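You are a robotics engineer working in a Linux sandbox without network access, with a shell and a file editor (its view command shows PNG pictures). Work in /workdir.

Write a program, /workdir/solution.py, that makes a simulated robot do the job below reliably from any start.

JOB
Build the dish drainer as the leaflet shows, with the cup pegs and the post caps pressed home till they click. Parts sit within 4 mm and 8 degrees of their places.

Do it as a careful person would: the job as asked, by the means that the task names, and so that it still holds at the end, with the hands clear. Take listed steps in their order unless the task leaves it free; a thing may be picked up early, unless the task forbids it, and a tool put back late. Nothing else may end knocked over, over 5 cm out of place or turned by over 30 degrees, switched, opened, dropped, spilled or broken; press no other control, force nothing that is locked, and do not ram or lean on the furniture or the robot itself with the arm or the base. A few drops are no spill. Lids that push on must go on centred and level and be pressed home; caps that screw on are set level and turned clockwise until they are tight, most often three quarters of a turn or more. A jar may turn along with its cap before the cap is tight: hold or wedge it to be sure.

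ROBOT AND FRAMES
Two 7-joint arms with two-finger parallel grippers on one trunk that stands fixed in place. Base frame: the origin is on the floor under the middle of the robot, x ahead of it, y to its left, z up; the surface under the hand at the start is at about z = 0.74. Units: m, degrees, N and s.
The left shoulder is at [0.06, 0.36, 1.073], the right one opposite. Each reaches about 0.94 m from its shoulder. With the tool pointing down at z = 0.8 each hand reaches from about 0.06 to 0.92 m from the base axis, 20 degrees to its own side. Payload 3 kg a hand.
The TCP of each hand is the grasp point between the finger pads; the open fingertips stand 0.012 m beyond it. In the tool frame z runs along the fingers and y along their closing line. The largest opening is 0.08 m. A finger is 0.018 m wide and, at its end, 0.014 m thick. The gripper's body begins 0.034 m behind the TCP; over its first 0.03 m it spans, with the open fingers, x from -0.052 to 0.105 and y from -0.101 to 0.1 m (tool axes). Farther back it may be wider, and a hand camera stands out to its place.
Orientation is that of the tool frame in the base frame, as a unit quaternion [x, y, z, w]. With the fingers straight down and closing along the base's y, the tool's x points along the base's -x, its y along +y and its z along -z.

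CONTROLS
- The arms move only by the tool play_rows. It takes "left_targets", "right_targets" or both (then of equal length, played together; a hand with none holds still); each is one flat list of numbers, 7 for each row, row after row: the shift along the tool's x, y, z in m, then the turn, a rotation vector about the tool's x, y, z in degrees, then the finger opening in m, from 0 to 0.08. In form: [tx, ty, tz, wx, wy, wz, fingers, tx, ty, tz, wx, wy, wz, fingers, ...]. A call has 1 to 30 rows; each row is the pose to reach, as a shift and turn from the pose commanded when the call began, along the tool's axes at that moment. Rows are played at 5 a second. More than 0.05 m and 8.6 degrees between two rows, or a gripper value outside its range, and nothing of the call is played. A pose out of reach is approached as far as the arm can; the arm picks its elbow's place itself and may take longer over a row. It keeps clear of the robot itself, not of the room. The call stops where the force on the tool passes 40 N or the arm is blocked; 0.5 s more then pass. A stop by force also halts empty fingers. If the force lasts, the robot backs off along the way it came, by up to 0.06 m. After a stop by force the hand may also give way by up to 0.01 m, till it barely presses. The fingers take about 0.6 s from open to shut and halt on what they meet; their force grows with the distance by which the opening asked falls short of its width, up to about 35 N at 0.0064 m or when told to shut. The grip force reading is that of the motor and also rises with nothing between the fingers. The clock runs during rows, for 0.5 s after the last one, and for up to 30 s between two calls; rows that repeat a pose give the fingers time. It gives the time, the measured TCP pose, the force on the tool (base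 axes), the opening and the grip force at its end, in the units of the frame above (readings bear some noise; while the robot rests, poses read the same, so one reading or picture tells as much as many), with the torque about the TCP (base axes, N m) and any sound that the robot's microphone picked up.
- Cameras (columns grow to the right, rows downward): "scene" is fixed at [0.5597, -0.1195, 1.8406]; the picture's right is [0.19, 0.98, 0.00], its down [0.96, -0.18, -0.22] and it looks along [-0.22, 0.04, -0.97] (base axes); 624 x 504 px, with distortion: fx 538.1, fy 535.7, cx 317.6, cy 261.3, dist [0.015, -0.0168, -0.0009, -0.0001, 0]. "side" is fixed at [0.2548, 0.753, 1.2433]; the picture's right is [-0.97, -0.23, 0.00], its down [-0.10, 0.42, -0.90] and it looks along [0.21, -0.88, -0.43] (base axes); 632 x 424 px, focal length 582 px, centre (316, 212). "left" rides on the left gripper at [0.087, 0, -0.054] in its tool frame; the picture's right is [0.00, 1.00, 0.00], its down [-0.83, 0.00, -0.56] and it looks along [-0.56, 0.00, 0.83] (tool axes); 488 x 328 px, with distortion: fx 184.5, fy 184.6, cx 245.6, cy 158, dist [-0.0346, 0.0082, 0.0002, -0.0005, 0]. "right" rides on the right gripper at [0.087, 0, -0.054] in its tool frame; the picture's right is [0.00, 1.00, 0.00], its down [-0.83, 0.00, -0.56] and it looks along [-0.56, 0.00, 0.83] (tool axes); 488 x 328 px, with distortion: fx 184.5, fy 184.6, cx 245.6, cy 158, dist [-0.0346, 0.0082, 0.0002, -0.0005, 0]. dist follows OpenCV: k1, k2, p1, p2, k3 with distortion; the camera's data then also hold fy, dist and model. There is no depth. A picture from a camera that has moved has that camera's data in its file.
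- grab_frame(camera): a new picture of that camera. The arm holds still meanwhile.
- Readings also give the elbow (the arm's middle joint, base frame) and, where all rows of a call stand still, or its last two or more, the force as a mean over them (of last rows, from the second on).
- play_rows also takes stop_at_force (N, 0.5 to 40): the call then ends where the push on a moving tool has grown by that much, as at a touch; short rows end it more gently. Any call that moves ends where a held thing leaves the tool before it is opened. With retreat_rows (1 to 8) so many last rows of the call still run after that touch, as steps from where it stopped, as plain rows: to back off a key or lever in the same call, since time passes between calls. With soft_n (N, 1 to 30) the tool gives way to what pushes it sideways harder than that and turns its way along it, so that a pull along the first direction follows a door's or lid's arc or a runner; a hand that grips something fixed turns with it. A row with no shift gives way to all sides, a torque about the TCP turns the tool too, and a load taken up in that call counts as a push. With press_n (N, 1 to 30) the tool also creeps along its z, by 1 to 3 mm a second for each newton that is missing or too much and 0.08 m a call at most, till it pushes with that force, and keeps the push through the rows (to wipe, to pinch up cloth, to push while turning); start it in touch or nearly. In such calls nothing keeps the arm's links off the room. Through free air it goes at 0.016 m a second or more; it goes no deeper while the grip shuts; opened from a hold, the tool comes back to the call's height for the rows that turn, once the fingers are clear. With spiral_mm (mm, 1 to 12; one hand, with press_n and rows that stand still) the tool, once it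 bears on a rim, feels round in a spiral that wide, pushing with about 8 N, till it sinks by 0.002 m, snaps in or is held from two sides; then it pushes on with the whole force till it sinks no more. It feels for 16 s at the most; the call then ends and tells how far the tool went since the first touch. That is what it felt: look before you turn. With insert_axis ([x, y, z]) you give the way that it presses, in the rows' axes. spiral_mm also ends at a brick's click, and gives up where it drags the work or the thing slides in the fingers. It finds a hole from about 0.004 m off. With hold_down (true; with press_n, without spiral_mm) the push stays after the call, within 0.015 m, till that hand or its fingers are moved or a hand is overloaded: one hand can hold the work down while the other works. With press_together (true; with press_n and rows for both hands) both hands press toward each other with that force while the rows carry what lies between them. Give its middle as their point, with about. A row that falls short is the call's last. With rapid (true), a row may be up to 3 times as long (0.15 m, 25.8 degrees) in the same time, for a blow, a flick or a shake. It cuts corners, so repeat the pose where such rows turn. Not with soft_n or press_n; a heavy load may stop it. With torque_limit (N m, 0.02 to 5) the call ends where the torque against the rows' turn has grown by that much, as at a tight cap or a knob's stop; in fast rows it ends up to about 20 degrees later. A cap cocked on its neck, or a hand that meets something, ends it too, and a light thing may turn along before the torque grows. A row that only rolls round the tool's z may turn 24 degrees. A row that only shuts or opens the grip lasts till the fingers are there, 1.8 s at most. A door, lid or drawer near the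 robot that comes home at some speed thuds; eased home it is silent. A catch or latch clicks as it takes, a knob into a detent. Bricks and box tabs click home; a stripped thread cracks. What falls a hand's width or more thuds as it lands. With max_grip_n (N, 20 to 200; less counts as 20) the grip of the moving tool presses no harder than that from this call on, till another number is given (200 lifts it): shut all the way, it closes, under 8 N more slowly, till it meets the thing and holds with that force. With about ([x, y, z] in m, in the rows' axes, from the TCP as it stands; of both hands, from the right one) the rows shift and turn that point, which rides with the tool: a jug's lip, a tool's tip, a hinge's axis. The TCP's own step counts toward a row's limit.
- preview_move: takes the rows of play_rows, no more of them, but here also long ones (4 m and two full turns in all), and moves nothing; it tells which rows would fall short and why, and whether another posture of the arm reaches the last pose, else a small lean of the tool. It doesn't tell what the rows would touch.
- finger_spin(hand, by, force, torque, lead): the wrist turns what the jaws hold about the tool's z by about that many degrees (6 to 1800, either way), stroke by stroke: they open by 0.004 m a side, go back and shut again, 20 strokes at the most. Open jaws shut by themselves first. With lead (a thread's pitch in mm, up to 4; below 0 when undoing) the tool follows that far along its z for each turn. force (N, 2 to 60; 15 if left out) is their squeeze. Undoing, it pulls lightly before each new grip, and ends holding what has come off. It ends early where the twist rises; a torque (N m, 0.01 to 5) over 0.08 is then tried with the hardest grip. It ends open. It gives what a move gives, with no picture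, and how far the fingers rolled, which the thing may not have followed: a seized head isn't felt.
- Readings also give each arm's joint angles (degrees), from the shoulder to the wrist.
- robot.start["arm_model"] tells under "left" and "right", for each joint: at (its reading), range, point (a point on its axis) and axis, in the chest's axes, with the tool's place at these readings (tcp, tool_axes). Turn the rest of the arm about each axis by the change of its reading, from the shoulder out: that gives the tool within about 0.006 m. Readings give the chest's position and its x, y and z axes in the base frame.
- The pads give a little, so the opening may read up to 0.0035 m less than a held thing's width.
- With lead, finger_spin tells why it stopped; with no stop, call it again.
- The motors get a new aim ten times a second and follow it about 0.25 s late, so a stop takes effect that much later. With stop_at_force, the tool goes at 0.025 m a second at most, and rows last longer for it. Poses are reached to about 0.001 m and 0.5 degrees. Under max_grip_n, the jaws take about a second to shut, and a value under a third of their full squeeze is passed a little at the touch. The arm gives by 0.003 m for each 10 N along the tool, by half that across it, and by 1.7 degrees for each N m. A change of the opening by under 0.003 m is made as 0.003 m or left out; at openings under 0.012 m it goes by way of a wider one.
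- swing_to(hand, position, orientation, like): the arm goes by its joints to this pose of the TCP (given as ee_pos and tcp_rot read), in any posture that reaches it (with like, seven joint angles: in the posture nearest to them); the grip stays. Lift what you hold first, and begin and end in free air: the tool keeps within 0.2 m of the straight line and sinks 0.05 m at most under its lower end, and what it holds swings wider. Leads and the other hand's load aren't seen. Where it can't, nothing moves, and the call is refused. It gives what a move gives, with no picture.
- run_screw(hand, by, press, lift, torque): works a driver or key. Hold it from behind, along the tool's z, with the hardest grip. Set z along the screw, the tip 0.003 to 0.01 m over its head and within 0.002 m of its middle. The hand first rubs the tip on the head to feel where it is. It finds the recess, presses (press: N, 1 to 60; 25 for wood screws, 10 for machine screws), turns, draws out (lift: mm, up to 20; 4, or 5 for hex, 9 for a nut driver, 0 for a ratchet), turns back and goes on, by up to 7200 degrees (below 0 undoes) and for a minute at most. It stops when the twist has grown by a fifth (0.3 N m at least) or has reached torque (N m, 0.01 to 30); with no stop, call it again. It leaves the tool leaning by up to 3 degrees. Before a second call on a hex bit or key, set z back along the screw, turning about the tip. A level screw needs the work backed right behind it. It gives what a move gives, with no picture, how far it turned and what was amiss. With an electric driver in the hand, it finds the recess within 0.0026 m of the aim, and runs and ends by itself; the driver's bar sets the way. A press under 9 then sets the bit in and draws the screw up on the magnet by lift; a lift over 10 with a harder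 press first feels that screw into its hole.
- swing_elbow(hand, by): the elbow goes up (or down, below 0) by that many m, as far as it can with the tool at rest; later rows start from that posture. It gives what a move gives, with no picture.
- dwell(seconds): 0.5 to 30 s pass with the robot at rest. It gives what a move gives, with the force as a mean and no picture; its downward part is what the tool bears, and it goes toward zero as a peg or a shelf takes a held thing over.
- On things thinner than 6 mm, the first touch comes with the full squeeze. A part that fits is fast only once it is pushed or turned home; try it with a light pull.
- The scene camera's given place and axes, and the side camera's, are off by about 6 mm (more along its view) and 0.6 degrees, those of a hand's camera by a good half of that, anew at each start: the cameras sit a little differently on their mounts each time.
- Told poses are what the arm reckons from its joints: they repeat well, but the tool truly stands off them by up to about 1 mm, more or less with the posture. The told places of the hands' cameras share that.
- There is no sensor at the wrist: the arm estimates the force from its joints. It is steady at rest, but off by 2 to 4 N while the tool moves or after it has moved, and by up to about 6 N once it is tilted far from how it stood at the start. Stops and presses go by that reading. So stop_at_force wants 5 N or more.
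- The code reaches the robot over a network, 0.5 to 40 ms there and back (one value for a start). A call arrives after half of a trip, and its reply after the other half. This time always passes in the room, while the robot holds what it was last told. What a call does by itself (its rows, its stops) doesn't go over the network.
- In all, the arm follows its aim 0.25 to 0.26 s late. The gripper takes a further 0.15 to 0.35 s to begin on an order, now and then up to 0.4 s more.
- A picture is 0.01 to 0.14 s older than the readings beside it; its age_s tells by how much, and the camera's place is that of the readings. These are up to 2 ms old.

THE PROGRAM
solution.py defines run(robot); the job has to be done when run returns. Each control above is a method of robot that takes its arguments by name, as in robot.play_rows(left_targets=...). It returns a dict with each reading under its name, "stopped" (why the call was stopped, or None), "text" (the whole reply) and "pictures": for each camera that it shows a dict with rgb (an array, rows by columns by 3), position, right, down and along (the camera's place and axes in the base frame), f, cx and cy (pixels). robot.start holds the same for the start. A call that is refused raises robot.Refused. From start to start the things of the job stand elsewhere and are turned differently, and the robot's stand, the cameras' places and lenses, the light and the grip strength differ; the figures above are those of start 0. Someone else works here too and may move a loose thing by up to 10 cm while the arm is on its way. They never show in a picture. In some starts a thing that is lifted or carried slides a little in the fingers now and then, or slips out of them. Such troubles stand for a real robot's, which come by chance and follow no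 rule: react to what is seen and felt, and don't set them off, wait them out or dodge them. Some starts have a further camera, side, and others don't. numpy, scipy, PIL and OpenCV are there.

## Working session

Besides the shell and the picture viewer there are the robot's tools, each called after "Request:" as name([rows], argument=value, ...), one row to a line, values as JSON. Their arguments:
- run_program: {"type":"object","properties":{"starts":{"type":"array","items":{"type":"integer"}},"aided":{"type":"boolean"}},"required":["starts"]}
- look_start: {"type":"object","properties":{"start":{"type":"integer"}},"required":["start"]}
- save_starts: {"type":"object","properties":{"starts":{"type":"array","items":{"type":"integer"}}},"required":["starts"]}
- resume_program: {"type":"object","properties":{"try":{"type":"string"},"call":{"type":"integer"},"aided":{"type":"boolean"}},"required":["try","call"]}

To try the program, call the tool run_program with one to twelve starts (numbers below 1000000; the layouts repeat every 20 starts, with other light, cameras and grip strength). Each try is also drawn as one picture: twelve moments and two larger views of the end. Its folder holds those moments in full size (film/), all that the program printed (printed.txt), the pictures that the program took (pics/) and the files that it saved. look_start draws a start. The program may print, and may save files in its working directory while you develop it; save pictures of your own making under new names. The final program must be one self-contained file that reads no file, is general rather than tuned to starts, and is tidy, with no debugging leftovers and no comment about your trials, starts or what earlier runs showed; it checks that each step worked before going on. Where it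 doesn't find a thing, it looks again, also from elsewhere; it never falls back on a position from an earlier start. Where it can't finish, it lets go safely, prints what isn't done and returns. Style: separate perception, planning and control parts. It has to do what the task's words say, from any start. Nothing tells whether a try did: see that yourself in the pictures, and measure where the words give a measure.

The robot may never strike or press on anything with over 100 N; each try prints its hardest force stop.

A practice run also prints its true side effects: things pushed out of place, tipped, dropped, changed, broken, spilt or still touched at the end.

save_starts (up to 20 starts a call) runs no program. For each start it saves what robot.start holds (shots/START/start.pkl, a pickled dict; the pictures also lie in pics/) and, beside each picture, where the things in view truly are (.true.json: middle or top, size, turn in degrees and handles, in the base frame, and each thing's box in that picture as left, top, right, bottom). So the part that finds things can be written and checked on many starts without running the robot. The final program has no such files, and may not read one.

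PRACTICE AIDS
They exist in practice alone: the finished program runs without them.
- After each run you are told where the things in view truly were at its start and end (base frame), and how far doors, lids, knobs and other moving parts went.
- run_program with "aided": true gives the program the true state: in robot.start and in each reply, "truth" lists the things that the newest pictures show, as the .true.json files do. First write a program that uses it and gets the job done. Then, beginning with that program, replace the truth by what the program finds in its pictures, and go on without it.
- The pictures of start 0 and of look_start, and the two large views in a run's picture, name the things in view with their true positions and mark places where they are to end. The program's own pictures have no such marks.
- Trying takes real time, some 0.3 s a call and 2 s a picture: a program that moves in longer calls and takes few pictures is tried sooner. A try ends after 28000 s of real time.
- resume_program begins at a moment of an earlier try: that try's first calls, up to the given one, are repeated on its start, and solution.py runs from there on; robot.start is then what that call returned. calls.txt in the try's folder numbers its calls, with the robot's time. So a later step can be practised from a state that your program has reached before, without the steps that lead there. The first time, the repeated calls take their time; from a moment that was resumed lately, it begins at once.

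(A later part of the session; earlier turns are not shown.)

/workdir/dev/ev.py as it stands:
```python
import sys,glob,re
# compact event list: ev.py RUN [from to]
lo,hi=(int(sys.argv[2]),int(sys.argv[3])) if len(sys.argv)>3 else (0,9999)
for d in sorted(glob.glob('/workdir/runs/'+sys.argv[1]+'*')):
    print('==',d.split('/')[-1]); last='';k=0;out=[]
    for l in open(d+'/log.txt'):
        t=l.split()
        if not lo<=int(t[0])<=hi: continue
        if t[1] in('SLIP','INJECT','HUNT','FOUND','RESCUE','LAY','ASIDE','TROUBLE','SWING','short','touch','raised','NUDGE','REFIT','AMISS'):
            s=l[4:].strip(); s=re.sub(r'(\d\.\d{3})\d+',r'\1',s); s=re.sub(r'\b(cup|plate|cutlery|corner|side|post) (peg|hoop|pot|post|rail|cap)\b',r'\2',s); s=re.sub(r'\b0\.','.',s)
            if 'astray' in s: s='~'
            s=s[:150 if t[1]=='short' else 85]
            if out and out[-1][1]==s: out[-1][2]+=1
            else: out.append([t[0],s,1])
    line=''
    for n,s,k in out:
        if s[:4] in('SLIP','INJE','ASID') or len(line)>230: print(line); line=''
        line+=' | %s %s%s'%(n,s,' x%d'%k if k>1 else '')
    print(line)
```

```bash
cd /workdir/dev; sed -n 271,530p p6*.py; cat p7_debug.py build.py
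```

```text
        goal = part.pose @ grasp.grip
        arm.move(goal @ pose(z=-0.03), step=0.005)
        if not arm.move(goal, step=0.004, stop_at_force=7):
            short = difference(arm.tool, goal)[2]
            note(' touch', round(short * 1e3, 1))  # DEBUG
            arm.move(arm.tool @ pose(z=-0.0007 if short < 0.0025 else -0.03), step=0.005)
            if short >= 0.0025:
                self.bar(arm, goal)
        if not arm.grip(grasp.width):
            arm.move(goal @ pose(z=-0.03), step=0.005)
            self.barred.append((arm.side, goal))
            self.lose(part)
        self.world.loose.remove(part)
        arm.load = Thing(part.shape, inverse(arm.tool) @ part.pose)
        arm.look()  # DEBUG
        if not arm.move(shifted(arm.aim, z=0.05), step=0.005, stop_at_force=12):
            arm.move(goal, step=0.005, stop_at_force=7)
            arm.release(grasp.opening)
            self.barred.append((arm.side, goal))
            raise Missed(part.shape, part.middle)

    def check_hold(self, arm, view):
        """The held part's pose in the tool frame, as it is now."""
        shape, held = arm.load.shape, arm.load.pose
        handling = HANDLING[shape]
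        debug_hold(view, shape, held, 'hold')  # DEBUG
        if shape is POST and arm.width < handling.width - 0.005:
            found = fit_held(view, shape, held, 0.015, 0.036)
        elif handling.swing or handling.slide:
            found = fit_held(view, shape, held, -0.003, handling.slide)
        else:
            return held
        note('   hold', round(arm.width, 4), difference(held @ pose(z=handling.height), found.pose @ pose(z=handling.height)) * [1e3, 1e3, 1e3, 1, 1, 1], round(found.support, 2))  # DEBUG
        return found.pose if found.support > 0.45 else held

    # -- putting

    def line_up(self, arm, plan, index):
        """Bring the held part to just over its place; gives the tool's pose that would seat it."""
        shape, world = plan.part.shape, self.world
        entry, held, views = HANDLING[shape].entry, arm.load.pose, []

        def goal(rise):
            return shifted(world.slot(shape, index) @ pose(yaw=plan.put.turn) @ inverse(held), z=rise)

        if not self.travel(arm, at_height(goal(0), max(goal(0.08)[2, 3], TABLE + 0.23))):
            self.bar(arm, goal(0))
        for radius in (0.008, 0):
            views.insert(0, arm.look())
            held = self.check_hold(arm, views[0])
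            if shape is not RAIL and not self.track_base(views, radius, Thing(shape, arm.tool @ held).solids):
                self.refind_base(arm)
                return None
            arm.creep(goal(entry + 0.02) if radius else at_height(goal(0), arm.aim[2, 3]))
        return goal(0)

    def seat(self, arm, plan, index, feel):
        """Try once to bring the held part home."""
        shape = plan.part.shape
        handling, clicks = HANDLING[shape], arm.clicks
        seated = self.line_up(arm, plan, index)
        if seated is None:
            return False
        home = seated[2, 3]
        arm.push(home - 0.012, 10 if handling.margin else 20)
        if feel and arm.tool[2, 3] > home + handling.entry / 2:
            arm.feel_round()
            arm.push(home - 0.012, 10 if handling.margin else 20)
        note(' seated', round((arm.tool[2, 3] - home) * 1e3, 1), arm.clicks - clicks, (arm.tool[:2, 3] - seated[:2, 3]) * 1e3)  # DEBUG
        if handling.margin is None:
            if arm.clicks == clicks and arm.tool[2, 3] < home + handling.entry / 2:
                arm.push(home - 0.02, 33)
            return arm.clicks > clicks
        view = arm.look()
        error = difference(self.world.slot(shape, index) @ pose(yaw=plan.put.turn),
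                           view.tool @ self.check_hold(arm, view))
        note(' error', error * [1e3, 1e3, 1e3, 1, 1, 1])  # DEBUG
        return error[2] < handling.margin and np.linalg.norm(error[:2]) < 0.005

    def put(self, arm, plan, index):
        shape = plan.part.shape
        for attempt in range(4):
            if self.seat(arm, plan, index, attempt > 0):
                arm.release(plan.put.opening)
                arm.lift(shape.height - HANDLING[shape].height + 0.04)
                self.inspect(arm, shape, index)
                return
            arm.lift(0.04, step=0.01)
        raise Trouble(f"a {shape.name} does not go home")

    def inspect(self, arm, shape, index):
        """Measure how the fitted part sits, against the base in the same pictures."""
        world, solids = self.world, self.world.solids()
        views = [arm.look()]
        arm.lift(0.09)
        views.append(arm.look())
        if shape is not RAIL:
            self.track_base(views, 0)
        slot = world.slot(shape, index)
        model = shape.sunk(0.019) if shape in IN_RACK else shape
        found = fit(views, model, slot, SEATED, solids, 0.002, leanings(shape), 0.01)
        error = difference(slot @ pose(z=shape.height / 2), found.pose @ pose(z=shape.height / 2))  # DEBUG
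        note(' check', found, error * [1e3, 1e3, 1e3, 1, 1, 1])  # DEBUG
        if HANDLING[shape].margin and not (found.support > 0.45 and sits_at(shape, found.pose, slot)):
            raise Missed(shape, slot[:3, 3])
        world.fitted(shape, index, found.pose)

    def set_down(self, arm, goal, opening):
        """Lower the load till it rests, let go and rise clear of it."""
        height = arm.load.shape.height
        there = self.travel(arm, self.over_all(arm, shifted(goal, z=0.1))) and arm.creep(shifted(goal, z=0.03))
        if there:
            arm.push(goal[2, 3] - 0.002, 6)
        if not there or arm.tool[2, 3] > goal[2, 3] + (0.006 if arm.origin is goal else 0.03):
            arm.origin = None
            self.bar(arm, goal)
        arm.release(opening)
        arm.look()  # DEBUG
        arm.lift(height + 0.03, step=0.015)

    def lay_down(self, arm):
        """Let go of the load in its rack or else at a free place, where it is to be looked for again."""
        load, goal = arm.load, arm.origin
        if goal is None:
            goal = plan_laying_down(self.world, arm.side, load, arm.width, self.barred)
        if goal is None:
            raise Trouble(f"there is no room to lay a {load.shape.name} down")
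        note('LAY', load.shape.name, goal, tool_angles(arm.side, goal), round(tilt(goal @ load.pose)))  # DEBUG
        self.set_down(arm, goal, arm.width + 0.016)
        self.missed.append((load.shape, carry(goal, load.middle)))

    # -- the steps

    def set_aside(self, plan, place):
        note('ASIDE', plan.part.shape.name, 0, plan.side, plan.part.pose, place, plan.take, plan.put)  # DEBUG
        arm = self.take_over(plan.side)
        self.take(arm, plan)
        self.set_down(arm, place @ pose(yaw=plan.put.turn) @ inverse(arm.load.pose), plan.put.opening)
        self.world.loose.append(Thing(plan.part.shape, place))

    def check_base(self, arm):
        x, y = self.world.base[:2, 3]
        if not self.track_base([self.view_from(arm, x - 0.05, y + dy, 0.27) for dy in (-0.06, 0.06)], 0.008):
            self.refind_base(arm)

    def install(self, plan, index):
        note('INSTALL', plan.part.shape.name, index, plan.side, round(plan.cost, 1), plan.part.pose, 'lean', round(tool_angles('left', plan.grip)[1]), plan.take, plan.put)  # DEBUG
        arm = self.take_over(plan.side)
        if plan.part.shape is RAIL:
            self.check_base(arm)
        self.take(arm, plan)
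        self.put(arm, plan, index)

    def hand_over(self, giver, index):
        """Hold the load upright for the other hand, which takes it from above and fits it."""
        world, shape, taker = self.world, giver.load.shape, self.arms[OTHER[giver.side]]
        if not self.travel(giver, self.over_all(giver, offer(giver.side, inverse(giver.load.pose)))):
            raise Trouble(f"a {shape.name} could not be handed over")
        world.hands = [Thing(hand_shape(giver.width, 0.008), giver.tool)]
        part = Thing(shape, giver.tool @ giver.load.pose)
        plan = plan_move(world, [part], world.slot(shape, index), self.barred, [taker.side])
        if plan is None:
            raise Trouble(f"a {shape.name} could not be handed over")
        note('INSTALL', shape.name, index, plan.side, round(plan.cost, 1), plan.part.pose, 'lean', round(tool_angles('left', plan.grip)[1]), plan.take, plan.put)  # DEBUG
        if shape is RAIL:
            self.check_base(taker)
        self.take(taker, plan, giver)
        world.hands = []
        taker.lift(0.05)
        self.park(giver)
        self.put(taker, plan, index)

    def rescue(self, grasp, index):
        note('RESCUE', grasp.part.shape.name, index, grasp.side, round(grasp.cost, 1), grasp.handed, grasp.grip[:3, 3] * 1e3, tool_angles(grasp.side, grasp.part.pose @ grasp.grip), grasp.opening)  # DEBUG
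        arm = self.take_over(grasp.side)
        self.pick_up(arm, grasp)
        if grasp.handed:
            self.hand_over(arm, index)
        else:
            self.lay_down(arm)

    def step(self, shape):
        """Do the next thing toward fitting a part of this shape."""
        world = self.world
        if self.missed:
            return self.hunt(*self.missed.pop())
        if not world.parts(shape):
            self.hunt(shape, world.base[:3, 3])
        move = plan_clearing(world)
        if move:
            return self.set_aside(*move)
        index = world.open_slots(shape)[0]
        target, standing = world.slot(shape, index), [part for part in world.parts(shape) if not part.fallen]
        for part in world.parts(shape):
            grasp = part.fallen and plan_rescue(world, part, target, self.barred)
            if grasp:
                return self.rescue(grasp, index)
        plan = standing and plan_move(world, standing, target, self.barred)
        if plan:
            return self.install(plan, index)
        for part in standing if shape not in IN_RACK else ():
            move = plan_relay(world, part, target)
            if move:
                return self.set_aside(*move)
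        for part in standing:
            grasp = plan_rescue(world, part, target, self.barred)
            if grasp:
                return self.rescue(grasp, index)
        raise Trouble(f"no {shape.name} can be reached" if world.parts(shape) else f"no {shape.name} was found")

    def withdraw(self):
        """Bring both hands clear, and empty; a hand without a load goes first."""
        for arm in sorted(self.arms.values(), key=lambda arm: (arm.load is not None, tilt(arm.aim @ DOWN))):
            for _ in range(4):
                try:
                    if arm.load:
                        self.lay_down(arm)
                    self.park(arm)
                    break
                except Trouble as trouble:
                    self.record(trouble)
            if self.world:
                self.world.hands = []

    def record(self, trouble):
        note('TROUBLE', trouble)  # DEBUG
        if isinstance(trouble, Missed):
            self.missed.append((trouble.shape, trouble.point))

    def build(self):
        self.survey()
        for shape in ORDER:
            for _ in range(len(ON_BASE[shape]) + 16):
                if not self.world.open_slots(shape):
                    break
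                try:
                    self.step(shape)
                except Trouble as trouble:
                    self.record(trouble)
                    self.withdraw()
            if self.world.open_slots(shape):
                raise Trouble(f"{len(self.world.open_slots(shape))} {shape.name}(s) could not be fitted")


def run(robot):
    job = Job(robot)
    try:
        job.build()
    except Trouble as trouble:
        print("Not done:", trouble)
    job.withdraw()


import pickle, time  # DEBUG
_LAST = {}  # DEBUG
_CFG = dict()  # DEBUG
_N = [0]  # DEBUG
def _fmt(a):  # DEBUG
    if isinstance(a, Fit): return '%s|%.2f,%d' % (_fmt(a.pose), a.support, a.count)  # DEBUG
    if isinstance(a, Stand): return '[%.1f t%d o%.0f]' % (a.cost, a.turn, a.opening * 1e3)  # DEBUG
    if isinstance(a, np.ndarray) and a.shape == (4, 4): return '(%.4f %.4f %.4f %.1f)' % (*a[:3, 3], heading(a))  # DEBUG
    if isinstance(a, np.ndarray): return '[' + ' '.join('%.3g' % round(x, 4 if np.abs(a).max() < .1 else 2) for x in a.ravel()) + ']'  # DEBUG
    if isinstance(a, list): return '[' + ' '.join(map(_fmt, a)) + ']'  # DEBUG
    return str(a)  # DEBUG
def note(*a):  # DEBUG
    line = '%03d ' % _N[0] + ' '.join(map(_fmt, a))  # DEBUG
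    if globals().get('_OFFLINE'): print(line)  # DEBUG
    else: open('log.txt', 'a').write(line + '\n')  # DEBUG
def keep(reply, cam, arm):  # DEBUG
    _N[0] += 1; picture = reply['pictures'][cam]  # DEBUG
    p = {k: v for k, v in picture.items() if k != 'rgb'}; p['png'] = cv2.imencode('.png', picture['rgb'])[1]  # DEBUG
    p['truth'] = reply.get('truth'); _LAST['truth'] = _LAST.get('truth', [])[-4:] + [p['truth'] or []]; p['time'] = _LAST.get('time')  # DEBUG
    if arm: p.update(w=arm.width, mount=arm.mount, side=arm.side)  # DEBUG
    pickle.dump(p, open('v%03d.pkl' % _N[0], 'wb'))  # DEBUG
def dump(name, w):  # DEBUG
    pickle.dump(dict(base=w.base, racks=[r.pose for r in w.racks], loose=[(p.shape.name, p.pose) for p in w.loose], built=[(s.name, i) for (s, i), p in w.built.items() if p[2, 3] > 0], table=w.table, bench=w.bench, clutter=w.clutter), open(name + '.pkl', 'wb'))  # DEBUG
def debug_hold(view, shape, held, tag):  # DEBUG
    pickle.dump((shape.name, held, tag), open('h%03d.pkl' % _N[0], 'wb'))  # DEBUG
_RNG = []  # DEBUG
def debug_arm_drop(arm, part):  # DEBUG
    shape = part.shape; _LAST['part'] = part  # DEBUG
    if not _RNG: _RNG.append(np.random.default_rng(int(abs(arm.robot.start['pictures']['scene']['position'][0]) * 1e4) + _CFG.get('seed', 0)))  # DEBUG
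    arm.fuse = None  # DEBUG
    if _RNG[0].random() < _CFG.get(shape.name.split()[1], 0) and _LAST.get('n', 0) < _CFG.get('most', 99) and _N[0] > 25: arm.fuse = _RNG[0].uniform(0.06, _CFG.get('far', 0.6))  # DEBUG
def debug_drop(arm, poses, options):  # DEBUG
    if not arm.load or getattr(arm, 'fuse', None) is None: return  # DEBUG
    last = arm.aim  # DEBUG
    for k, p in enumerate(poses):  # DEBUG
        arm.fuse -= np.linalg.norm(p[:3, 3] - last[:3, 3]); last = p  # DEBUG
        if arm.fuse < 0 or (options and k == 4):  # DEBUG
            rows = np.array(list(arm.rows(poses[:k + 3]).values())[0]).reshape(-1, 7); rows[k:, 6] = arm.width + 0.012  # DEBUG
            arm.read(arm.robot.play_rows(**{arm.side + '_targets': rows.ravel().tolist()}))  # DEBUG
            shape, arm.aim, arm.load, arm.fuse, arm.origin = arm.load.shape, arm.tool, None, None, None; _LAST['n'] = _LAST.get('n', 0) + 1  # DEBUG
            note('INJECT', p); raise Missed(shape, arm.tool[:3, 3])  # DEBUG
def debug_truth(part):  # DEBUG
    ts = [t for ts in _LAST.get('truth', []) for t in ts if t['name'] == part.shape.name]  # DEBUG
    t = min(ts, key=lambda t: np.linalg.norm(part.middle - t['centre']), default=None)  # DEBUG
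    return t and 'true %s %s' % (_fmt((part.middle - t['centre']) * 1e3), t.get('tilt'))  # DEBUG
import glob,sys,re
s=''.join(open(f).read() for f in sorted(glob.glob('/workdir/dev/p[0-9]_*.py')))
if 'final' in sys.argv:
    s=''.join(l for l in s.splitlines(True) if not l.rstrip().endswith('# DEBUG')).rstrip()+'\n'
s=s.replace('_CFG = dict()','_CFG = dict(%s)'%', '.join(a for a in sys.argv[1:] if '=' in a))
compile(s,'solution.py','exec')
open('/workdir/solution.py','w').write(s); print(len(s.splitlines()),'lines')
```

```bash
cd /workdir; python3 dev/build.py
```

```text
2184 lines
```

Request:
run_program(starts=[8,9,13,15,17,18,19], aided=true)

```text
start 8: the program ran to its end; ended at 619 s after 267 calls; force stops 0; side effects: none; picture: runs/023_start8/film.png
truly, at the start (base frame, m): drainer base middle [0.598, -0.052, 0.755], turned -95.0 degrees; plate hoop middle [0.616, -0.301, 0.791], turned -90.0 degrees; corner post middle [0.636, 0.319, 0.809], turned -90.0 degrees; plate hoop middle [0.616, -0.347, 0.791], turned -90.0 degrees; corner post middle [0.636, 0.273, 0.809], turned -90.0 degrees; plate hoop middle [0.616, -0.393, 0.791], turned -90.0 degrees; corner post middle [0.636, 0.227, 0.809], turned -90.0 degrees; plate hoop middle [0.616, -0.439, 0.791], turned -90.0 degrees; corner post middle [0.636, 0.181, 0.809], turned -90.0 degrees; cutlery pot middle [0.459, -0.339, 0.79], turned 56.0 degrees; side rail middle [0.381, -0.108, 0.747], turned -92.0 degrees; cutlery pot middle [0.387, -0.466, 0.79], turned 61.0 degrees; side rail middle [0.432, -0.003, 0.747], turned -92.0 degrees; cup peg middle [0.566, 0.319, 0.792], turned -90.0 degrees; post cap middle [0.735, 0.219, 0.749], turned 127.0 degrees; cup peg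 middle [0.566, 0.273, 0.792], turned -90.0 degrees
truly, at the end (base frame, m): drainer base middle [0.598, -0.052, 0.755], turned -95.0 degrees; plate hoop middle [0.604, 0.019, 0.797], turned -95.0 degrees; corner post middle [0.636, 0.319, 0.809], turned -90.0 degrees; plate hoop middle [0.607, 0.055, 0.797], turned -95.0 degrees; corner post middle [0.636, 0.273, 0.809], turned -90.0 degrees; plate hoop middle [0.61, 0.089, 0.797], turned -95.0 degrees; corner post middle [0.636, 0.227, 0.809], turned -90.0 degrees; plate hoop middle [0.601, -0.015, 0.797], turned -95.0 degrees; corner post middle [0.636, 0.181, 0.809], turned -90.0 degrees; cutlery pot middle [0.459, -0.339, 0.79], turned 56.0 degrees; side rail middle [0.381, -0.108, 0.747], turned -92.0 degrees; cutlery pot middle [0.387, -0.466, 0.79], turned 61.0 degrees; side rail middle [0.432, -0.003, 0.747], turned -92.0 degrees; cup peg middle [0.636, -0.06, 0.799], turned -110.0 degrees; post cap middle [0.735, 0.219, 0.749], turned 127.0 degrees; cup peg middle [0.56, -0.053, 0.799], turned -110.0 degrees
Not done: 2 cup peg(s) could not be fitted

start 9: the program ran to its end; ended at 987 s after 518 calls; force stops 0; side effects: none; picture: runs/023_start9/film.png
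truly, at the start (base frame, m): drainer base middle [0.527, -0.247, 0.755], turned -92.0 degrees; plate hoop middle [0.566, -0.451, 0.791], turned -90.0 degrees; corner post middle [0.586, 0.169, 0.809], turned -90.0 degrees; plate hoop middle [0.566, -0.497, 0.791], turned -90.0 degrees; corner post middle [0.586, 0.123, 0.809], turned -90.0 degrees; plate hoop middle [0.566, -0.543, 0.791], turned -90.0 degrees; corner post middle [0.586, 0.077, 0.809], turned -90.0 degrees; plate hoop middle [0.566, -0.589, 0.791], turned -90.0 degrees; corner post middle [0.586, 0.031, 0.809], turned -90.0 degrees; cutlery pot middle [0.456, -0.523, 0.79], turned 112.0 degrees; side rail middle [0.339, -0.159, 0.747], turned -94.0 degrees; cutlery pot middle [0.35, -0.485, 0.79], turned -176.0 degrees; side rail middle [0.392, -0.24, 0.747], turned 88.0 degrees; cup peg middle [0.516, 0.169, 0.792], turned -90.0 degrees; post cap middle [0.411, 0.166, 0.749], turned 157.0 degrees; cup peg middle [0.516, 0.123, 0.792], turned -90.0 degrees
truly, at the end (base frame, m): drainer base middle [0.527, -0.247, 0.755], turned -92.0 degrees; plate hoop middle [0.531, -0.104, 0.797], turned -92.0 degrees; corner post middle [0.441, -0.409, 0.816], turned -137.0 degrees; plate hoop middle [0.53, -0.141, 0.797], turned -92.0 degrees; corner post middle [0.605, -0.414, 0.816], turned -121.0 degrees; plate hoop middle [0.529, -0.175, 0.797], turned -91.0 degrees; corner post middle [0.614, -0.084, 0.816], turned -47.0 degrees; plate hoop middle [0.528, -0.209, 0.797], turned -92.0 degrees; corner post middle [0.45, -0.08, 0.816], turned -91.0 degrees; cutlery pot middle [0.558, -0.374, 0.8], turned 141.0 degrees; side rail middle [0.609, -0.248, 0.862], turned -92.0 degrees; cutlery pot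 middle [0.49, -0.372, 0.8], turned -178.0 degrees; side rail middle [0.445, -0.244, 0.862], turned 88.0 degrees; cup peg middle [0.488, -0.308, 0.799], turned -92.0 degrees; post cap middle [0.605, -0.414, 0.878], turned 66.0 degrees; cup peg middle [0.564, -0.31, 0.799], turned -91.0 degrees

start 13: the program ran to its end; ended at 1196 s after 595 calls; force stops 0; side effects: none; picture: runs/023_start13/film.png
truly, at the start (base frame, m): drainer base middle [0.479, -0.129, 0.755], turned -91.0 degrees; plate hoop middle [0.516, -0.351, 0.791], turned -90.0 degrees; corner post middle [0.536, 0.269, 0.809], turned -90.0 degrees; plate hoop middle [0.516, -0.397, 0.791], turned -90.0 degrees; corner post middle [0.536, 0.223, 0.809], turned -90.0 degrees; plate hoop middle [0.516, -0.443, 0.791], turned -90.0 degrees; corner post middle [0.536, 0.177, 0.809], turned -90.0 degrees; plate hoop middle [0.516, -0.489, 0.791], turned -90.0 degrees; corner post middle [0.536, 0.131, 0.809], turned -90.0 degrees; cutlery pot middle [0.397, -0.406, 0.79], turned -74.0 degrees; side rail middle [0.284, -0.087, 0.747], turned -90.0 degrees; cutlery pot middle [0.308, -0.425, 0.79], turned -136.0 degrees; side rail middle [0.346, -0.129, 0.747], turned -89.0 degrees; cup peg middle [0.466, 0.269, 0.792], turned -90.0 degrees; post cap middle [0.552, 0.345, 0.749], turned 115.0 degrees; cup peg middle [0.466, 0.223, 0.792], turned -90.0 degrees
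truly, at the end (base frame, m): drainer base middle [0.479, -0.129, 0.755], turned -91.0 degrees; plate hoop middle [0.482, 0.014, 0.797], turned -91.0 degrees; corner post middle [0.393, -0.292, 0.816], turned -32.0 degrees; plate hoop middle [0.481, -0.024, 0.797], turned -91.0 degrees; corner post middle [0.4, 0.038, 0.816], turned -107.0 degrees; plate hoop middle [0.48, -0.057, 0.797], turned -91.0 degrees; corner post middle [0.565, 0.034, 0.816], turned -137.0 degrees; plate hoop middle [0.48, -0.092, 0.797], turned -91.0 degrees; corner post middle [0.557, -0.296, 0.816], turned -150.0 degrees; cutlery pot middle [0.51, -0.256, 0.8], turned -60.0 degrees; side rail middle [0.561, -0.132, 0.862], turned -91.0 degrees; cutlery pot middle [0.442, -0.254, 0.8], turned 103.0 degrees; side rail middle [0.397, -0.127, 0.862], turned -91.0 degrees; cup peg middle [0.518, -0.134, 0.799], turned -106.0 degrees; post cap middle [0.4, 0.038, 0.878], turned 3.0 degrees; cup peg middle [0.441, -0.133, 0.799], turned -107.0 degrees

start 15: the program ran to its end; ended at 1105 s after 562 calls; force stops 0; side effects: none; picture: runs/023_start15/film.png
truly, at the start (base frame, m): drainer base middle [0.506, -0.19, 0.755], turned -93.0 degrees; plate hoop middle [0.516, -0.451, 0.791], turned -90.0 degrees; corner post middle [0.536, 0.169, 0.809], turned -90.0 degrees; plate hoop middle [0.516, -0.497, 0.791], turned -90.0 degrees; corner post middle [0.536, 0.123, 0.809], turned -90.0 degrees; plate hoop middle [0.516, -0.543, 0.791], turned -90.0 degrees; corner post middle [0.536, 0.077, 0.809], turned -90.0 degrees; plate hoop middle [0.516, -0.589, 0.791], turned -90.0 degrees; corner post middle [0.536, 0.031, 0.809], turned -90.0 degrees; cutlery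 pot middle [0.385, -0.446, 0.79], turned -57.0 degrees; side rail middle [0.287, -0.223, 0.747], turned -85.0 degrees; cutlery pot middle [0.386, -0.542, 0.79], turned 146.0 degrees; side rail middle [0.348, -0.21, 0.747], turned -87.0 degrees; cup peg middle [0.466, 0.169, 0.792], turned -90.0 degrees; post cap middle [0.315, 0.1, 0.749], turned 25.0 degrees; cup peg middle [0.466, 0.123, 0.792], turned -90.0 degrees
truly, at the end (base frame, m): drainer base middle [0.506, -0.19, 0.755], turned -93.0 degrees; plate hoop middle [0.514, -0.05, 0.797], turned -93.0 degrees; corner post middle [0.415, -0.35, 0.816], turned 171.0 degrees; plate hoop middle [0.512, -0.084, 0.797], turned -93.0 degrees; corner post middle [0.597, -0.03, 0.816], turned -138.0 degrees; plate hoop middle [0.51, -0.118, 0.797], turned -93.0 degrees; corner post middle [0.433, -0.021, 0.816], turned -96.0 degrees; plate hoop middle [0.508, -0.152, 0.797], turned -93.0 degrees; corner post middle [0.579, -0.359, 0.816], turned -151.0 degrees; cutlery pot middle [0.533, -0.317, 0.8], turned -45.0 degrees; side rail middle [0.425, -0.185, 0.862], turned -93.0 degrees; cutlery pot middle [0.465, -0.314, 0.8], turned 145.0 degrees; side rail middle [0.588, -0.195, 0.862], turned -93.0 degrees; cup peg middle [0.544, -0.196, 0.799], turned -109.0 degrees; post cap middle [0.415, -0.35, 0.878], turned 77.0 degrees; cup peg middle [0.469, -0.192, 0.799], turned -94.0 degrees

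start 17: the program ran to its end; ended at 1169 s after 607 calls; force stops 0; side effects: none; picture: runs/023_start17/film.png
truly, at the start (base frame, m): drainer base middle [0.509, -0.161, 0.755], turned -93.0 degrees; plate hoop middle [0.516, -0.401, 0.791], turned -90.0 degrees; corner post middle [0.536, 0.219, 0.809], turned -90.0 degrees; plate hoop middle [0.516, -0.447, 0.791], turned -90.0 degrees; corner post middle [0.536, 0.173, 0.809], turned -90.0 degrees; plate hoop middle [0.516, -0.493, 0.791], turned -90.0 degrees; corner post middle [0.536, 0.127, 0.809], turned -90.0 degrees; plate hoop middle [0.516, -0.539, 0.791], turned -90.0 degrees; corner post middle [0.536, 0.081, 0.809], turned -90.0 degrees; cutlery pot middle [0.297, -0.395, 0.79], turned 91.0 degrees; side rail middle [0.292, -0.126, 0.747], turned -87.0 degrees; cutlery pot middle [0.327, -0.497, 0.79], turned 52.0 degrees; side rail middle [0.359, -0.238, 0.747], turned 91.0 degrees; cup peg middle [0.466, 0.219, 0.792], turned -90.0 degrees; post cap middle [0.365, 0.136, 0.749], turned 32.0 degrees; cup peg middle [0.466, 0.173, 0.792], turned -90.0 degrees
truly, at the end (base frame, m): drainer base middle [0.509, -0.161, 0.755], turned -93.0 degrees; plate hoop middle [0.518, -0.018, 0.797], turned -93.0 degrees; corner post middle [0.437, 0.009, 0.816], turned -108.0 degrees; plate hoop middle [0.516, -0.052, 0.797], turned -93.0 degrees; corner post middle [0.601, -0.001, 0.816], turned -138.0 degrees; plate hoop middle [0.514, -0.089, 0.797], turned -93.0 degrees; corner post middle [0.417, -0.321, 0.816], turned -154.0 degrees; plate hoop middle [0.511, -0.123, 0.797], turned -93.0 degrees; corner post middle [0.581, -0.331, 0.816], turned -153.0 degrees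; cutlery pot middle [0.468, -0.285, 0.8], turned -63.0 degrees; side rail middle [0.591, -0.166, 0.862], turned -94.0 degrees; cutlery pot middle [0.536, -0.289, 0.8], turned 79.0 degrees; side rail middle [0.427, -0.157, 0.862], turned 87.0 degrees; cup peg middle [0.547, -0.167, 0.799], turned -108.0 degrees; post cap middle [0.417, -0.321, 0.878], turned 83.0 degrees; cup peg middle [0.471, -0.163, 0.799], turned -94.0 degrees

start 18: the program ran to its end; ended at 872 s after 483 calls; force stops 0; side effects: none; picture: runs/023_start18/film.png
truly, at the start (base frame, m): drainer base middle [0.611, -0.055, 0.755], turned -90.0 degrees; plate hoop middle [0.616, -0.301, 0.791], turned -90.0 degrees; corner post middle [0.636, 0.319, 0.809], turned -90.0 degrees; plate hoop middle [0.616, -0.347, 0.791], turned -90.0 degrees; corner post middle [0.636, 0.273, 0.809], turned -90.0 degrees; plate hoop middle [0.616, -0.393, 0.791], turned -90.0 degrees; corner post middle [0.636, 0.227, 0.809], turned -90.0 degrees; plate hoop middle [0.616, -0.439, 0.791], turned -90.0 degrees; corner post middle [0.636, 0.181, 0.809], turned -90.0 degrees; cutlery pot middle [0.404, -0.297, 0.79], turned 27.0 degrees; side rail middle [0.386, -0.065, 0.747], turned -92.0 degrees; cutlery pot middle [0.44, -0.421, 0.79], turned 116.0 degrees; side rail middle [0.469, -0.012, 0.747], turned -94.0 degrees; cup peg middle [0.566, 0.319, 0.792], turned -90.0 degrees; post cap middle [0.748, 0.237, 0.749], turned -161.0 degrees; cup peg middle [0.566, 0.273, 0.792], turned -90.0 degrees
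truly, at the end (base frame, m): drainer base middle [0.612, -0.055, 0.755], turned -90.0 degrees; plate hoop middle [0.611, 0.017, 0.797], turned -90.0 degrees; corner post middle [0.531, -0.221, 0.816], turned -30.0 degrees; plate hoop middle [0.61, 0.087, 0.797], turned -90.0 degrees; corner post middle [0.528, 0.109, 0.816], turned -105.0 degrees; plate hoop middle [0.611, 0.05, 0.797], turned -89.0 degrees; corner post middle [0.693, 0.11, 0.816], turned -45.0 degrees; plate hoop middle [0.611, -0.018, 0.797], turned -89.0 degrees; corner post middle [0.695, -0.22, 0.816], turned -105.0 degrees; cutlery pot middle [0.578, -0.182, 0.8], turned 12.0 degrees; side rail middle [0.694, -0.055, 0.862], turned -90.0 degrees; cutlery pot middle [0.646, -0.182, 0.8], turned 132.0 degrees; side rail middle [0.53, -0.056, 0.862], turned -90.0 degrees; cup peg middle [0.65, -0.059, 0.799], turned -105.0 degrees; post cap middle [0.528, 0.109, 0.878], turned -166.0 degrees; cup peg middle [0.574, -0.06, 0.799], turned -104.0 degrees

start 19: the program ran to its end; ended at 1497 s after 734 calls; force stops 0; side effects: none; picture: runs/023_start19/film.png
truly, at the start (base frame, m): drainer base middle [0.498, -0.243, 0.755], turned -95.0 degrees; plate hoop middle [0.516, -0.501, 0.791], turned -90.0 degrees; corner post middle [0.536, 0.119, 0.809], turned -90.0 degrees; plate hoop middle [0.516, -0.547, 0.791], turned -90.0 degrees; corner post middle [0.536, 0.073, 0.809], turned -90.0 degrees; plate hoop middle [0.516, -0.593, 0.791], turned -90.0 degrees; corner post middle [0.536, 0.027, 0.809], turned -90.0 degrees; plate hoop middle [0.516, -0.639, 0.791], turned -90.0 degrees; corner post middle [0.536, -0.019, 0.809], turned -90.0 degrees;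 cutlery pot middle [0.699, -0.547, 0.79], turned -134.0 degrees; side rail middle [0.302, -0.155, 0.747], turned 93.0 degrees; cutlery pot middle [0.344, -0.598, 0.79], turned -100.0 degrees; side rail middle [0.352, -0.273, 0.747], turned -90.0 degrees; cup peg middle [0.466, 0.119, 0.792], turned -90.0 degrees; post cap middle [0.356, 0.177, 0.749], turned -134.0 degrees; cup peg middle [0.466, 0.073, 0.792], turned -90.0 degrees
truly, at the end (base frame, m): drainer base middle [0.498, -0.243, 0.755], turned -95.0 degrees; plate hoop middle [0.51, -0.104, 0.797], turned -95.0 degrees; corner post middle [0.565, -0.415, 0.816], turned -107.0 degrees; plate hoop middle [0.507, -0.138, 0.797], turned -95.0 degrees; corner post middle [0.402, -0.401, 0.816], turned -153.0 degrees; plate hoop middle [0.505, -0.169, 0.797], turned -95.0 degrees; corner post middle [0.594, -0.086, 0.816], turned -139.0 degrees; plate hoop middle [0.501, -0.206, 0.797], turned -95.0 degrees; corner post middle [0.431, -0.072, 0.816], turned -96.0 degrees; cutlery pot middle [0.454, -0.366, 0.8], turned -139.0 degrees; side rail middle [0.58, -0.25, 0.862], turned 85.0 degrees; cutlery pot middle [0.521, -0.372, 0.8], turned -75.0 degrees; side rail middle [0.417, -0.237, 0.862], turned -95.0 degrees; cup peg middle [0.455, -0.302, 0.799], turned -96.0 degrees; post cap middle [0.402, -0.401, 0.878], turned 148.0 degrees; cup peg middle [0.531, -0.308, 0.799], turned -95.0 degrees
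Not done: 1 post cap(s) could not be fitted
```

```bash
cd /workdir; python3 dev/ev.py 023 | sed 's/| [0-9]* raised[^|]*//g' | cut -c1-2600
```

```text
== 023_start13

 | 015 ASIDE rail 0 left (.284 -.087 .740 .1) (.279 -.087 .740 .1) [.8 t180 o33] [.8 t180 o3
 | 020 ASIDE rail 0 left (.346 -.128 .740 1.5) (.326 -.128 .740 1.5) [1.2 t180 o29] [.8 t180 
 | 044 SLIP hoop (.517 -.443 .858 180.0) | 044 ~ | 044 HUNT hoop [.52 -.44 .86] | 054 FOUND hoop [.52 -.45 .79] 6 true [1.05 -.15 .75] 6 | 130 SWING left (.375 .680 1.077 -179.5) [-132 77 116 130 -63 101 4] 
 | 184 TROUBLE the hand did not get to its place x8
== 023_start15

 | 018 SLIP hoop (.514 -.198 1.048 -68.9) | 018 ~ | 018 HUNT hoop [.51 -.2 1.05] | 028 FOUND hoop [.45 -.38 .76] 95 true [.38 .45 1.66] 94 | 028 RESCUE hoop 0 right 4.0 True [46.4 8.03 25.5] [-29.9 -10 -15] .02
 | 032 SLIP hoop (.450 -.304 .950 159.7) | 032 ~ | 032 HUNT hoop [.45 -.3 .95] | 042 FOUND hoop [.5 -.29 .77] 89 true [.64 .05 2.44] 88 | 042 RESCUE hoop 0 left 4.6 True [-42.4 9.49 42] [-119 -.7 0] .02
 | 042 short left (.501 -.283 .910 60.6) [.58 -3.29 -169 .06 -.32 -.76] [47 59 29 29 -24 95 -58] [ar as the arm can: row 23 (row 23: the arm is stretched; sh | 042 short left (.501 -.283 .910 60.6) [.72 -3.25 -168 .11 -.17 -.19] [48 60 28 27 -23 96 -59] [ far as the arm can: row 1 (row 1: the arm is stretched; sh
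 | 042 TROUBLE the hand did not get to its place | 042 RESCUE hoop 0 left 4.7 True [-42.4 9.49 14] [-119 -.7 0] .02 
== 023_start17

 | 015 ASIDE rail 0 left (.358 -.239 .740 1.2) (.353 -.219 .740 1.2) [.8 t180 o33] [.8 t180 
 | 020 ASIDE cap 0 right (.412 .064 .740 -.0) (.392 .084 .740 -.0) [2.1 t15 o37] [.0 t20 o37 
 | 154 ~ | 154 SWING left (.380 .679 1.083 -179.9) [-137 66 115 130 -56 91 -1] | 154 HUNT rail [.43 -.16 .86] | 164 FOUND rail [.43 -.16 .86] 2 true [0 -.81 .98] 0 | 175 ~ | 175 SWING left (.378 .680 1.082 -179.8) [-135 70 115 130 -59 95 1]
 | 175 HUNT rail [.43 -.16 .86] | 185 FOUND rail [.43 -.16 .86] 2 true [.35 -.92 1.52] 0 | 196 SWING left (.381 .680 1.077 179.9) [-135 70 114 130 -59 94 1]
== 023_start18

 | 015 ASIDE rail 0 right (.469 -.012 .740 -4.0) (.454 -.012 .740 -4.0) [.8 t0 o33] [.8 t0 o
== 023_start19

 | 015 ASIDE rail 0 left (.302 -.155 .740 3.0) (.297 -.155 .740 -4.8) [.7 t180 o33] [.8 t180
 | 020 ASIDE rail 0 left (.351 -.274 .740 .6) (.341 -.254 .740 .6) [.8 t180 o33] [.8 t180 o3 
 
 | 104 SLIP post (.521 .107 1.004 -120.5) | 104 ~ | 104 HUNT post [.52 .11 1] | 114 FOUND post [.48 .1 .77] 91 true [1.53 .2 .64] 90 | 114 RESCUE post 0 left 6.3 False [-0 0 120] [-12.3 -.81 0] .021 | 118 LAY post (.416 .183 .765 175.3) [-4.66 10 -0] 80
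 | 119 HUNT post [.47 .18 .76] | 129 FOUND post [.47 .18 .75] 92 true [.78 .51 -.04] 90 | 129 RESCUE post 0 left 3.6 True [-6 -0 42] [-185 1.6 -0] .03 | 188 SWING left (.377 .680 1.079 180.0) [-135 71 115 130 -60 96 1]
 | 198 SLIP cap (.346 -.061 .970 -150.6) | 198 ~ | 198 HUNT cap [.35 -.06 .97] | 208 FOUND cap [.32 -0 .75] 179 true [-1.01 .06 .34] 180 | 208 RESCUE cap 1 right 16.3 False [-.4 2.03 1.27] [19.1 -14.6 -1.46] .037
 | 212 LAY cap (.301 .048 .774 -5.2) [175 60 0] 105 | 213 HUNT cap [.31 .05 .77] | 213 SWING right (.378 -.681 1.077 179.9) [-129 82 117 129 -66 105 5] | 223 FOUND cap [.29 .05 .75] 1 true [.49 -.52 .31] 0
 | 233 SLIP cap (.510 -.006 1.035 125.6) | 233 ~ | 233 HUNT cap [.51 -.01 1.04] | 238 HUNT cap [.42 .08 .74] | 243 HUNT cap [.42 -.22 .74] | 248 HUNT cap [.42 .38 .74] | 253 HUNT cap [.42 -.52 .74] | 263 FOUND cap [.57 -.42 .76] 86 true [166 -21.2 -122] 0
 | 270 TROUBLE no cap can be reached x11
== 023_start8

 | 065 SLIP peg (.630 -.116 .954 160.0) | 065 ~ | 065 HUNT peg [.63 -.12 .95] | 075 FOUND peg [.67 -.1 .77] 101 true [35.4 -36.4 -33] 1 | 086 TROUBLE a peg does not go home | 086 LAY peg (.565 .182 .824 180.0) [-.03 .27 -.2] 0 | 087 HUNT peg [.57 .18 .79]
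 | 097 FOUND peg [.57 .18 .77] 90 true [9.38 231 -33.3] 0 | 097 TROUBLE no peg can be reached x14
== 023_start9

 | 015 ASIDE rail 0 left (.338 -.159 .740 -3.6) (.328 -.159 .740 -3.6) [.8 t180 o33] [.8 t18
 | 020 ASIDE rail 0 left (.390 -.240 .740 -2.2) (.370 -.240 .740 -2.2) [1.1 t180 o29] [.8 t1
 | 133 ASIDE cap 0 right (.618 -.024 .740 -.0) (.638 .075 .740 -.0) [8.0 t125 o37] [3.6 t185
```

```bash
cd /workdir; cat dev/ev.py; cat dev/sv.py; awk '$1>=58 && $1<=98' runs/023_start8/log.txt | cut -c1-220 | head -120
```

```text
import sys,glob,re
# compact event list: ev.py RUN [from to]
lo,hi=(int(sys.argv[2]),int(sys.argv[3])) if len(sys.argv)>3 else (0,9999)
for d in sorted(glob.glob('/workdir/runs/'+sys.argv[1]+'*')):
    print('==',d.split('/')[-1]); last='';k=0;out=[]
    for l in open(d+'/log.txt'):
        t=l.split()
        if not lo<=int(t[0])<=hi: continue
        if t[1] in('SLIP','INJECT','HUNT','FOUND','RESCUE','LAY','ASIDE','TROUBLE','SWING','short','touch','raised','NUDGE','REFIT','AMISS'):
            s=l[4:].strip(); s=re.sub(r'(\d\.\d{3})\d+',r'\1',s); s=re.sub(r'\b(cup|plate|cutlery|corner|side|post) (peg|hoop|pot|post|rail|cap)\b',r'\2',s); s=re.sub(r'\b0\.','.',s)
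            if 'astray' in s: s='~'
            s=s[:150 if t[1]=='short' else 85]
            if out and out[-1][1]==s: out[-1][2]+=1
            else: out.append([t[0],s,1])
    line=''
    for n,s,k in out:
        if s[:4] in('SLIP','INJE','ASID') or len(line)>230: print(line); line=''
        line+=' | %s %s%s'%(n,s,' x%d'%k if k>1 else '')
    print(line)
import sys,pickle,cv2,numpy as np
# usage: sv.py run n n n run n n ...  -> montage of views
ims=[];d=None;sc=1;cols=3;crop=None
for a in sys.argv[1:]:
    if a.startswith('sc='): sc=float(a[3:]); continue
    if a.startswith('cols='): cols=int(a[5:]); continue
    if a.startswith('crop='): crop=list(map(int,a[5:].split(','))); continue
    if not a.isdigit(): d=a; continue
    p=pickle.load(open(f'/workdir/runs/{d}/v{int(a):03d}.pkl','rb')); im=cv2.imdecode(p['png'],1)[:,:,::-1]
    im=cv2.resize(im,(488,328)) if im.shape[1]!=488 else im
    if crop: im=im[crop[2]:crop[3],crop[0]:crop[1]]
    im=cv2.resize(im,None,fx=sc,fy=sc,interpolation=cv2.INTER_CUBIC).copy()
    cv2.putText(im,f'{d} {a}',(3,12),0,.45,(0,255,255),1); ims.append(im)
while len(ims)%cols: ims.append(ims[0]*0)
cv2.imwrite('/workdir/pics/a.png',np.vstack([np.hstack(ims[i:i+cols]) for i in range(0,len(ims),cols)]))
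058  base (0.5975 -0.0525 0.7406 -4.9)|0.93,653
059  base (0.5974 -0.0525 0.7405 -4.9)|0.91,1372
059    ! left [heard: snap] stopped in row 19 (left hand): F (0.5594 -0.0540 0.8332 160.4) [0.4 0.8 0.2]
059    push 0.8197 (0.5594 -0.0540 0.8332 160.4) [0.4 0.8 0.2]
059  seated 1.5 1 [0.56 -0.9]
061  base (0.5975 -0.0524 0.7404 -4.9)|0.88,1310
061  check (0.5589 -0.0526 0.7523 -4.9)|0.78,156 [0.03 0.09 1.19 0.6 0.65 -0.06]
061 INSTALL cup peg 2 left 1.5 (0.5654 0.2278 0.7440 0.0) lean 0 [1.4 t0 o23] [0.1 t345 o27]
061    elbow left 0.077 [1 25 43 109 -28 46 39]
062  high (0.5655 0.2275 0.7437 0.0)|0.95,97 [0.23 -0.06]
063  low (0.5664 0.2273 0.7437 0.0)|0.91,99 (0.5649 0.2271 0.7456 0.0)|0.96,196 [-0.0012 -0.098]
063  grip 0.0122 [1.4 -2 -0.5]
064   route [0.56 0.23 0.47 0.18 0.46 0.06 0.45 -0.07 0.43 -0.26 0.63 -0.12] 0.97
065  base (0.5975 -0.0524 0.7404 -4.8)|0.93,651
065    ! left [heard: thud] stopped in row 3 (left hand): the held thing left the tool (0.6300 -0.1168 0.9548 160.0) [0.3 -2.1 1.3]
065 SLIP cup peg (0.6300 -0.1168 0.9548 160.0)
065 TROUBLE a cup peg has gone astray
065    elbow left -0.005 [-48 -17 3 135 1 61 -46]
065 HUNT cup peg [0.63 -0.12 0.95]
065    elbow right -0.047 [-16 -19 -27 135 -10 62 -37]
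070    stray cup peg [0.67 -0.1 0.77] 99 0.71 437 True True
070    stray cup peg [0.67 -0.1 0.77] 81 0.57 424 False True
070    stray cup peg [0.57 0.18 0.79] 0 0.92 38 False False
070    elbow right -0.004 [7 7 8 118 3 69 14]
075    stray cup peg [0.57 0.18 0.79] 1 0.99 79 False True
075    stray cup peg [0.67 -0.1 0.77] 101 0.77 468 True True
075    stray cup peg [0.67 -0.1 0.77] 101 0.76 468 False True
075 FOUND cup peg [0.67 -0.1 0.77] 101 true [35.4 -36.4 -33] 1
075 INSTALL cup peg 2 right 1.2 (0.5654 0.1818 0.7440 0.0) lean 0 [1.2 t0 o27] [0.0 t15 o27]
075    elbow right -0.015 [11 31 9 86 0 78 19]
076  high (0.5665 0.1820 0.7441 0.0)|0.97,96 [-0.15 -0.12]
077  low (0.5670 0.1819 0.7441 0.0)|0.97,99 (0.5663 0.1820 0.7453 0.0)|0.95,196 [-0.06 -0.29]
077  grip 0.0122 [0.2 -0.5 -0.9]
078   route [0.57 0.18 0.47 0.18 0.46 0.06 0.45 -0.07 0.43 -0.26 0.63 -0.12] 0.97
079  base (0.5985 -0.0514 0.7402 -4.8)|0.93,615
080  base (0.5986 -0.0513 0.7400 -4.8)|0.90,1093
080    ! right [] stopped in row 13 (right hand): F (0.6324 -0.1152 0.8469 -169.6) [0.3 -1.5 0.7]
080    push 0.8178 (0.6324 -0.1152 0.8469 -169.6) [0.3 -1.5 0.7]
080  seated 17.1 0 [1.25 1.05]
080   route [0.63 -0.12 0.63 -0.12] 0.97
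081  base (0.5987 -0.0514 0.7402 -4.8)|0.89,826
082  base (0.5987 -0.0515 0.7400 -4.8)|0.88,1105
082    ! right [] stopped in row 13 (right hand): F (0.6323 -0.1160 0.8461 -169.6) [-0.1 -2 -1.6]
082    push 0.8178 (0.6323 -0.1160 0.8461 -169.6) [-0.1 -2 -1.6]
082    ! right [] stopped in row 10 (right hand): it sank and bears again, or is held from two sides (0.6322 -0.1156 0.8311 -170.1) [-0.1 -1.3 -0.9]
082    ! right [] stopped in row 6 (right hand): F (0.6354 -0.1152 0.8303 -170.1) [0 -0.6 -1.8]
082    push 0.8178 (0.6354 -0.1152 0.8303 -170.1) [0 -0.6 -1.8]
082  seated 0.5 0 [4.18 1.22]
082    ! right [] stopped in row 9 (right hand): F (0.6425 -0.1140 0.8283 -170.2) [0.1 -1.4 1.1]
082    push 0.8098 (0.6425 -0.1140 0.8283 -170.2) [0.1 -1.4 1.1]
082   route [0.64 -0.11 0.63 -0.12] 0.97
083  base (0.5987 -0.0516 0.7403 -4.8)|0.88,833
084  base (0.5986 -0.0515 0.7401 -4.8)|0.87,1114
084    push 0.8179 (0.6328 -0.1161 0.8235 -169.3) [0.5 -2.1 10.1]
084  seated -6.4 0 [0.11 0.42]
084    push 0.8099 (0.6355 -0.1157 0.8214 -169.3) [4 -0.5 18]
084   route [0.63 -0.12 0.63 -0.12] 0.97
085  base (0.5984 -0.0515 0.7400 -4.8)|0.88,664
086  base (0.5985 -0.0514 0.7401 -4.7)|0.85,1103
086    push 0.8179 (0.6313 -0.1164 0.8208 -169.8) [-1.4 -2.4 6.8]
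086  seated -9.0 0 [-0.01 -0.18]
086    push 0.8099 (0.6343 -0.1160 0.8191 -169.9) [2.7 -0.5 15.4]
086 TROUBLE a cup peg does not go home
086 LAY cup peg (0.5657 0.1824 0.8244 180.0) [-0.03 0.27 -0.2] 0
086   route [0.63 -0.12 0.43 -0.26 0.45 -0.07 0.46 0.06 0.47 0.18 0.57 0.18] 0.924
086    push 0.8224 (0.5656 0.1817 0.8232 180.0) [0.6 -1.2 -0.7]
087    elbow right -0.073 [-4 -21 -38 135 -15 63 -34]
087 HUNT cup peg [0.57 0.18 0.79]
087    elbow left -0.005 [-48 -17 3 135 1 61 -46]
092    stray cup peg [0.57 0.18 0.77] 90 0.79 467 True True
092    stray cup peg [0.57 0.18 0.76] 91 0.64 458 False True
092    elbow left 0.027 [-14 8 46 121 2 66 30]
097    stray cup peg [0.57 0.18 0.77] 90 0.88 465 True True
097    stray cup peg [0.57 0.18 0.77] 90 0.88 465 False True
097 FOUND cup peg [0.57 0.18 0.77] 90 true [9.38 231 -33.3] 0
097 TROUBLE no cup peg can be reached
097    elbow left -0.001 [-46 -17 1 136 0 61 -45]
097 TROUBLE no cup peg can be reached
097 TROUBLE no cup peg can be reached
097 TROUBLE no cup peg can be reached
097 TROUBLE no cup peg can be reached
097 TROUBLE no cup peg can be reached
097 TROUBLE no cup peg can be reached
097 TROUBLE no cup peg can be reached
097 TROUBLE no cup peg can be reached
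097 TROUBLE no cup peg can be reached
097 TROUBLE no cup peg can be reached
097 TROUBLE no cup peg can be reached
097 TROUBLE no cup peg can be reached
097 TROUBLE no cup peg can be reached
```

View /workdir/runs/023_start8/film.png

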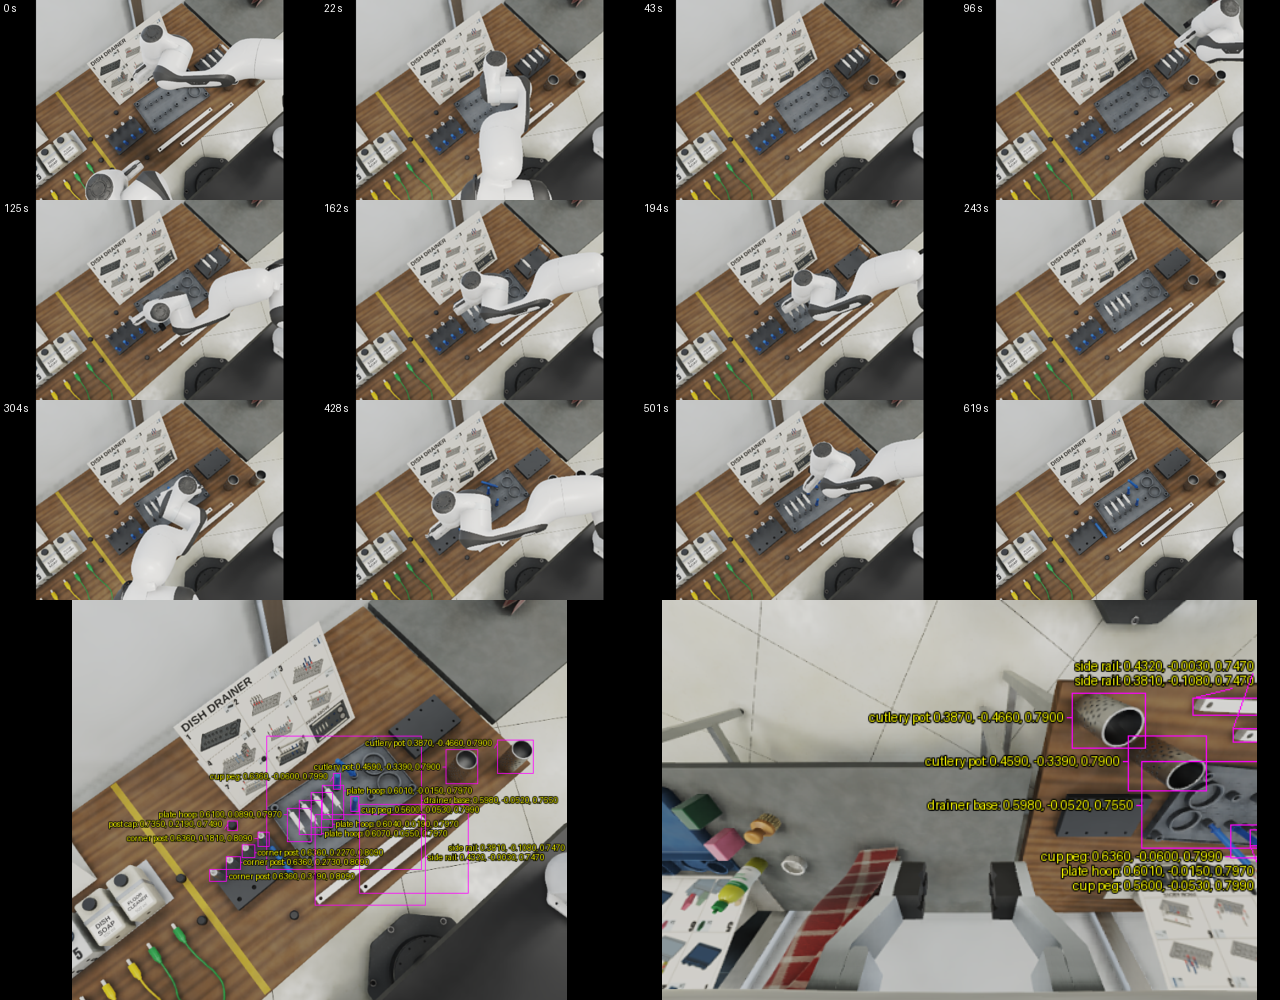

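```bash
cd /workdir; python3 dev/sv.py sc=0.9 cols=3 023_start8 65 71 73 80 82 84 86 87 93
```

```text
(no output)
```

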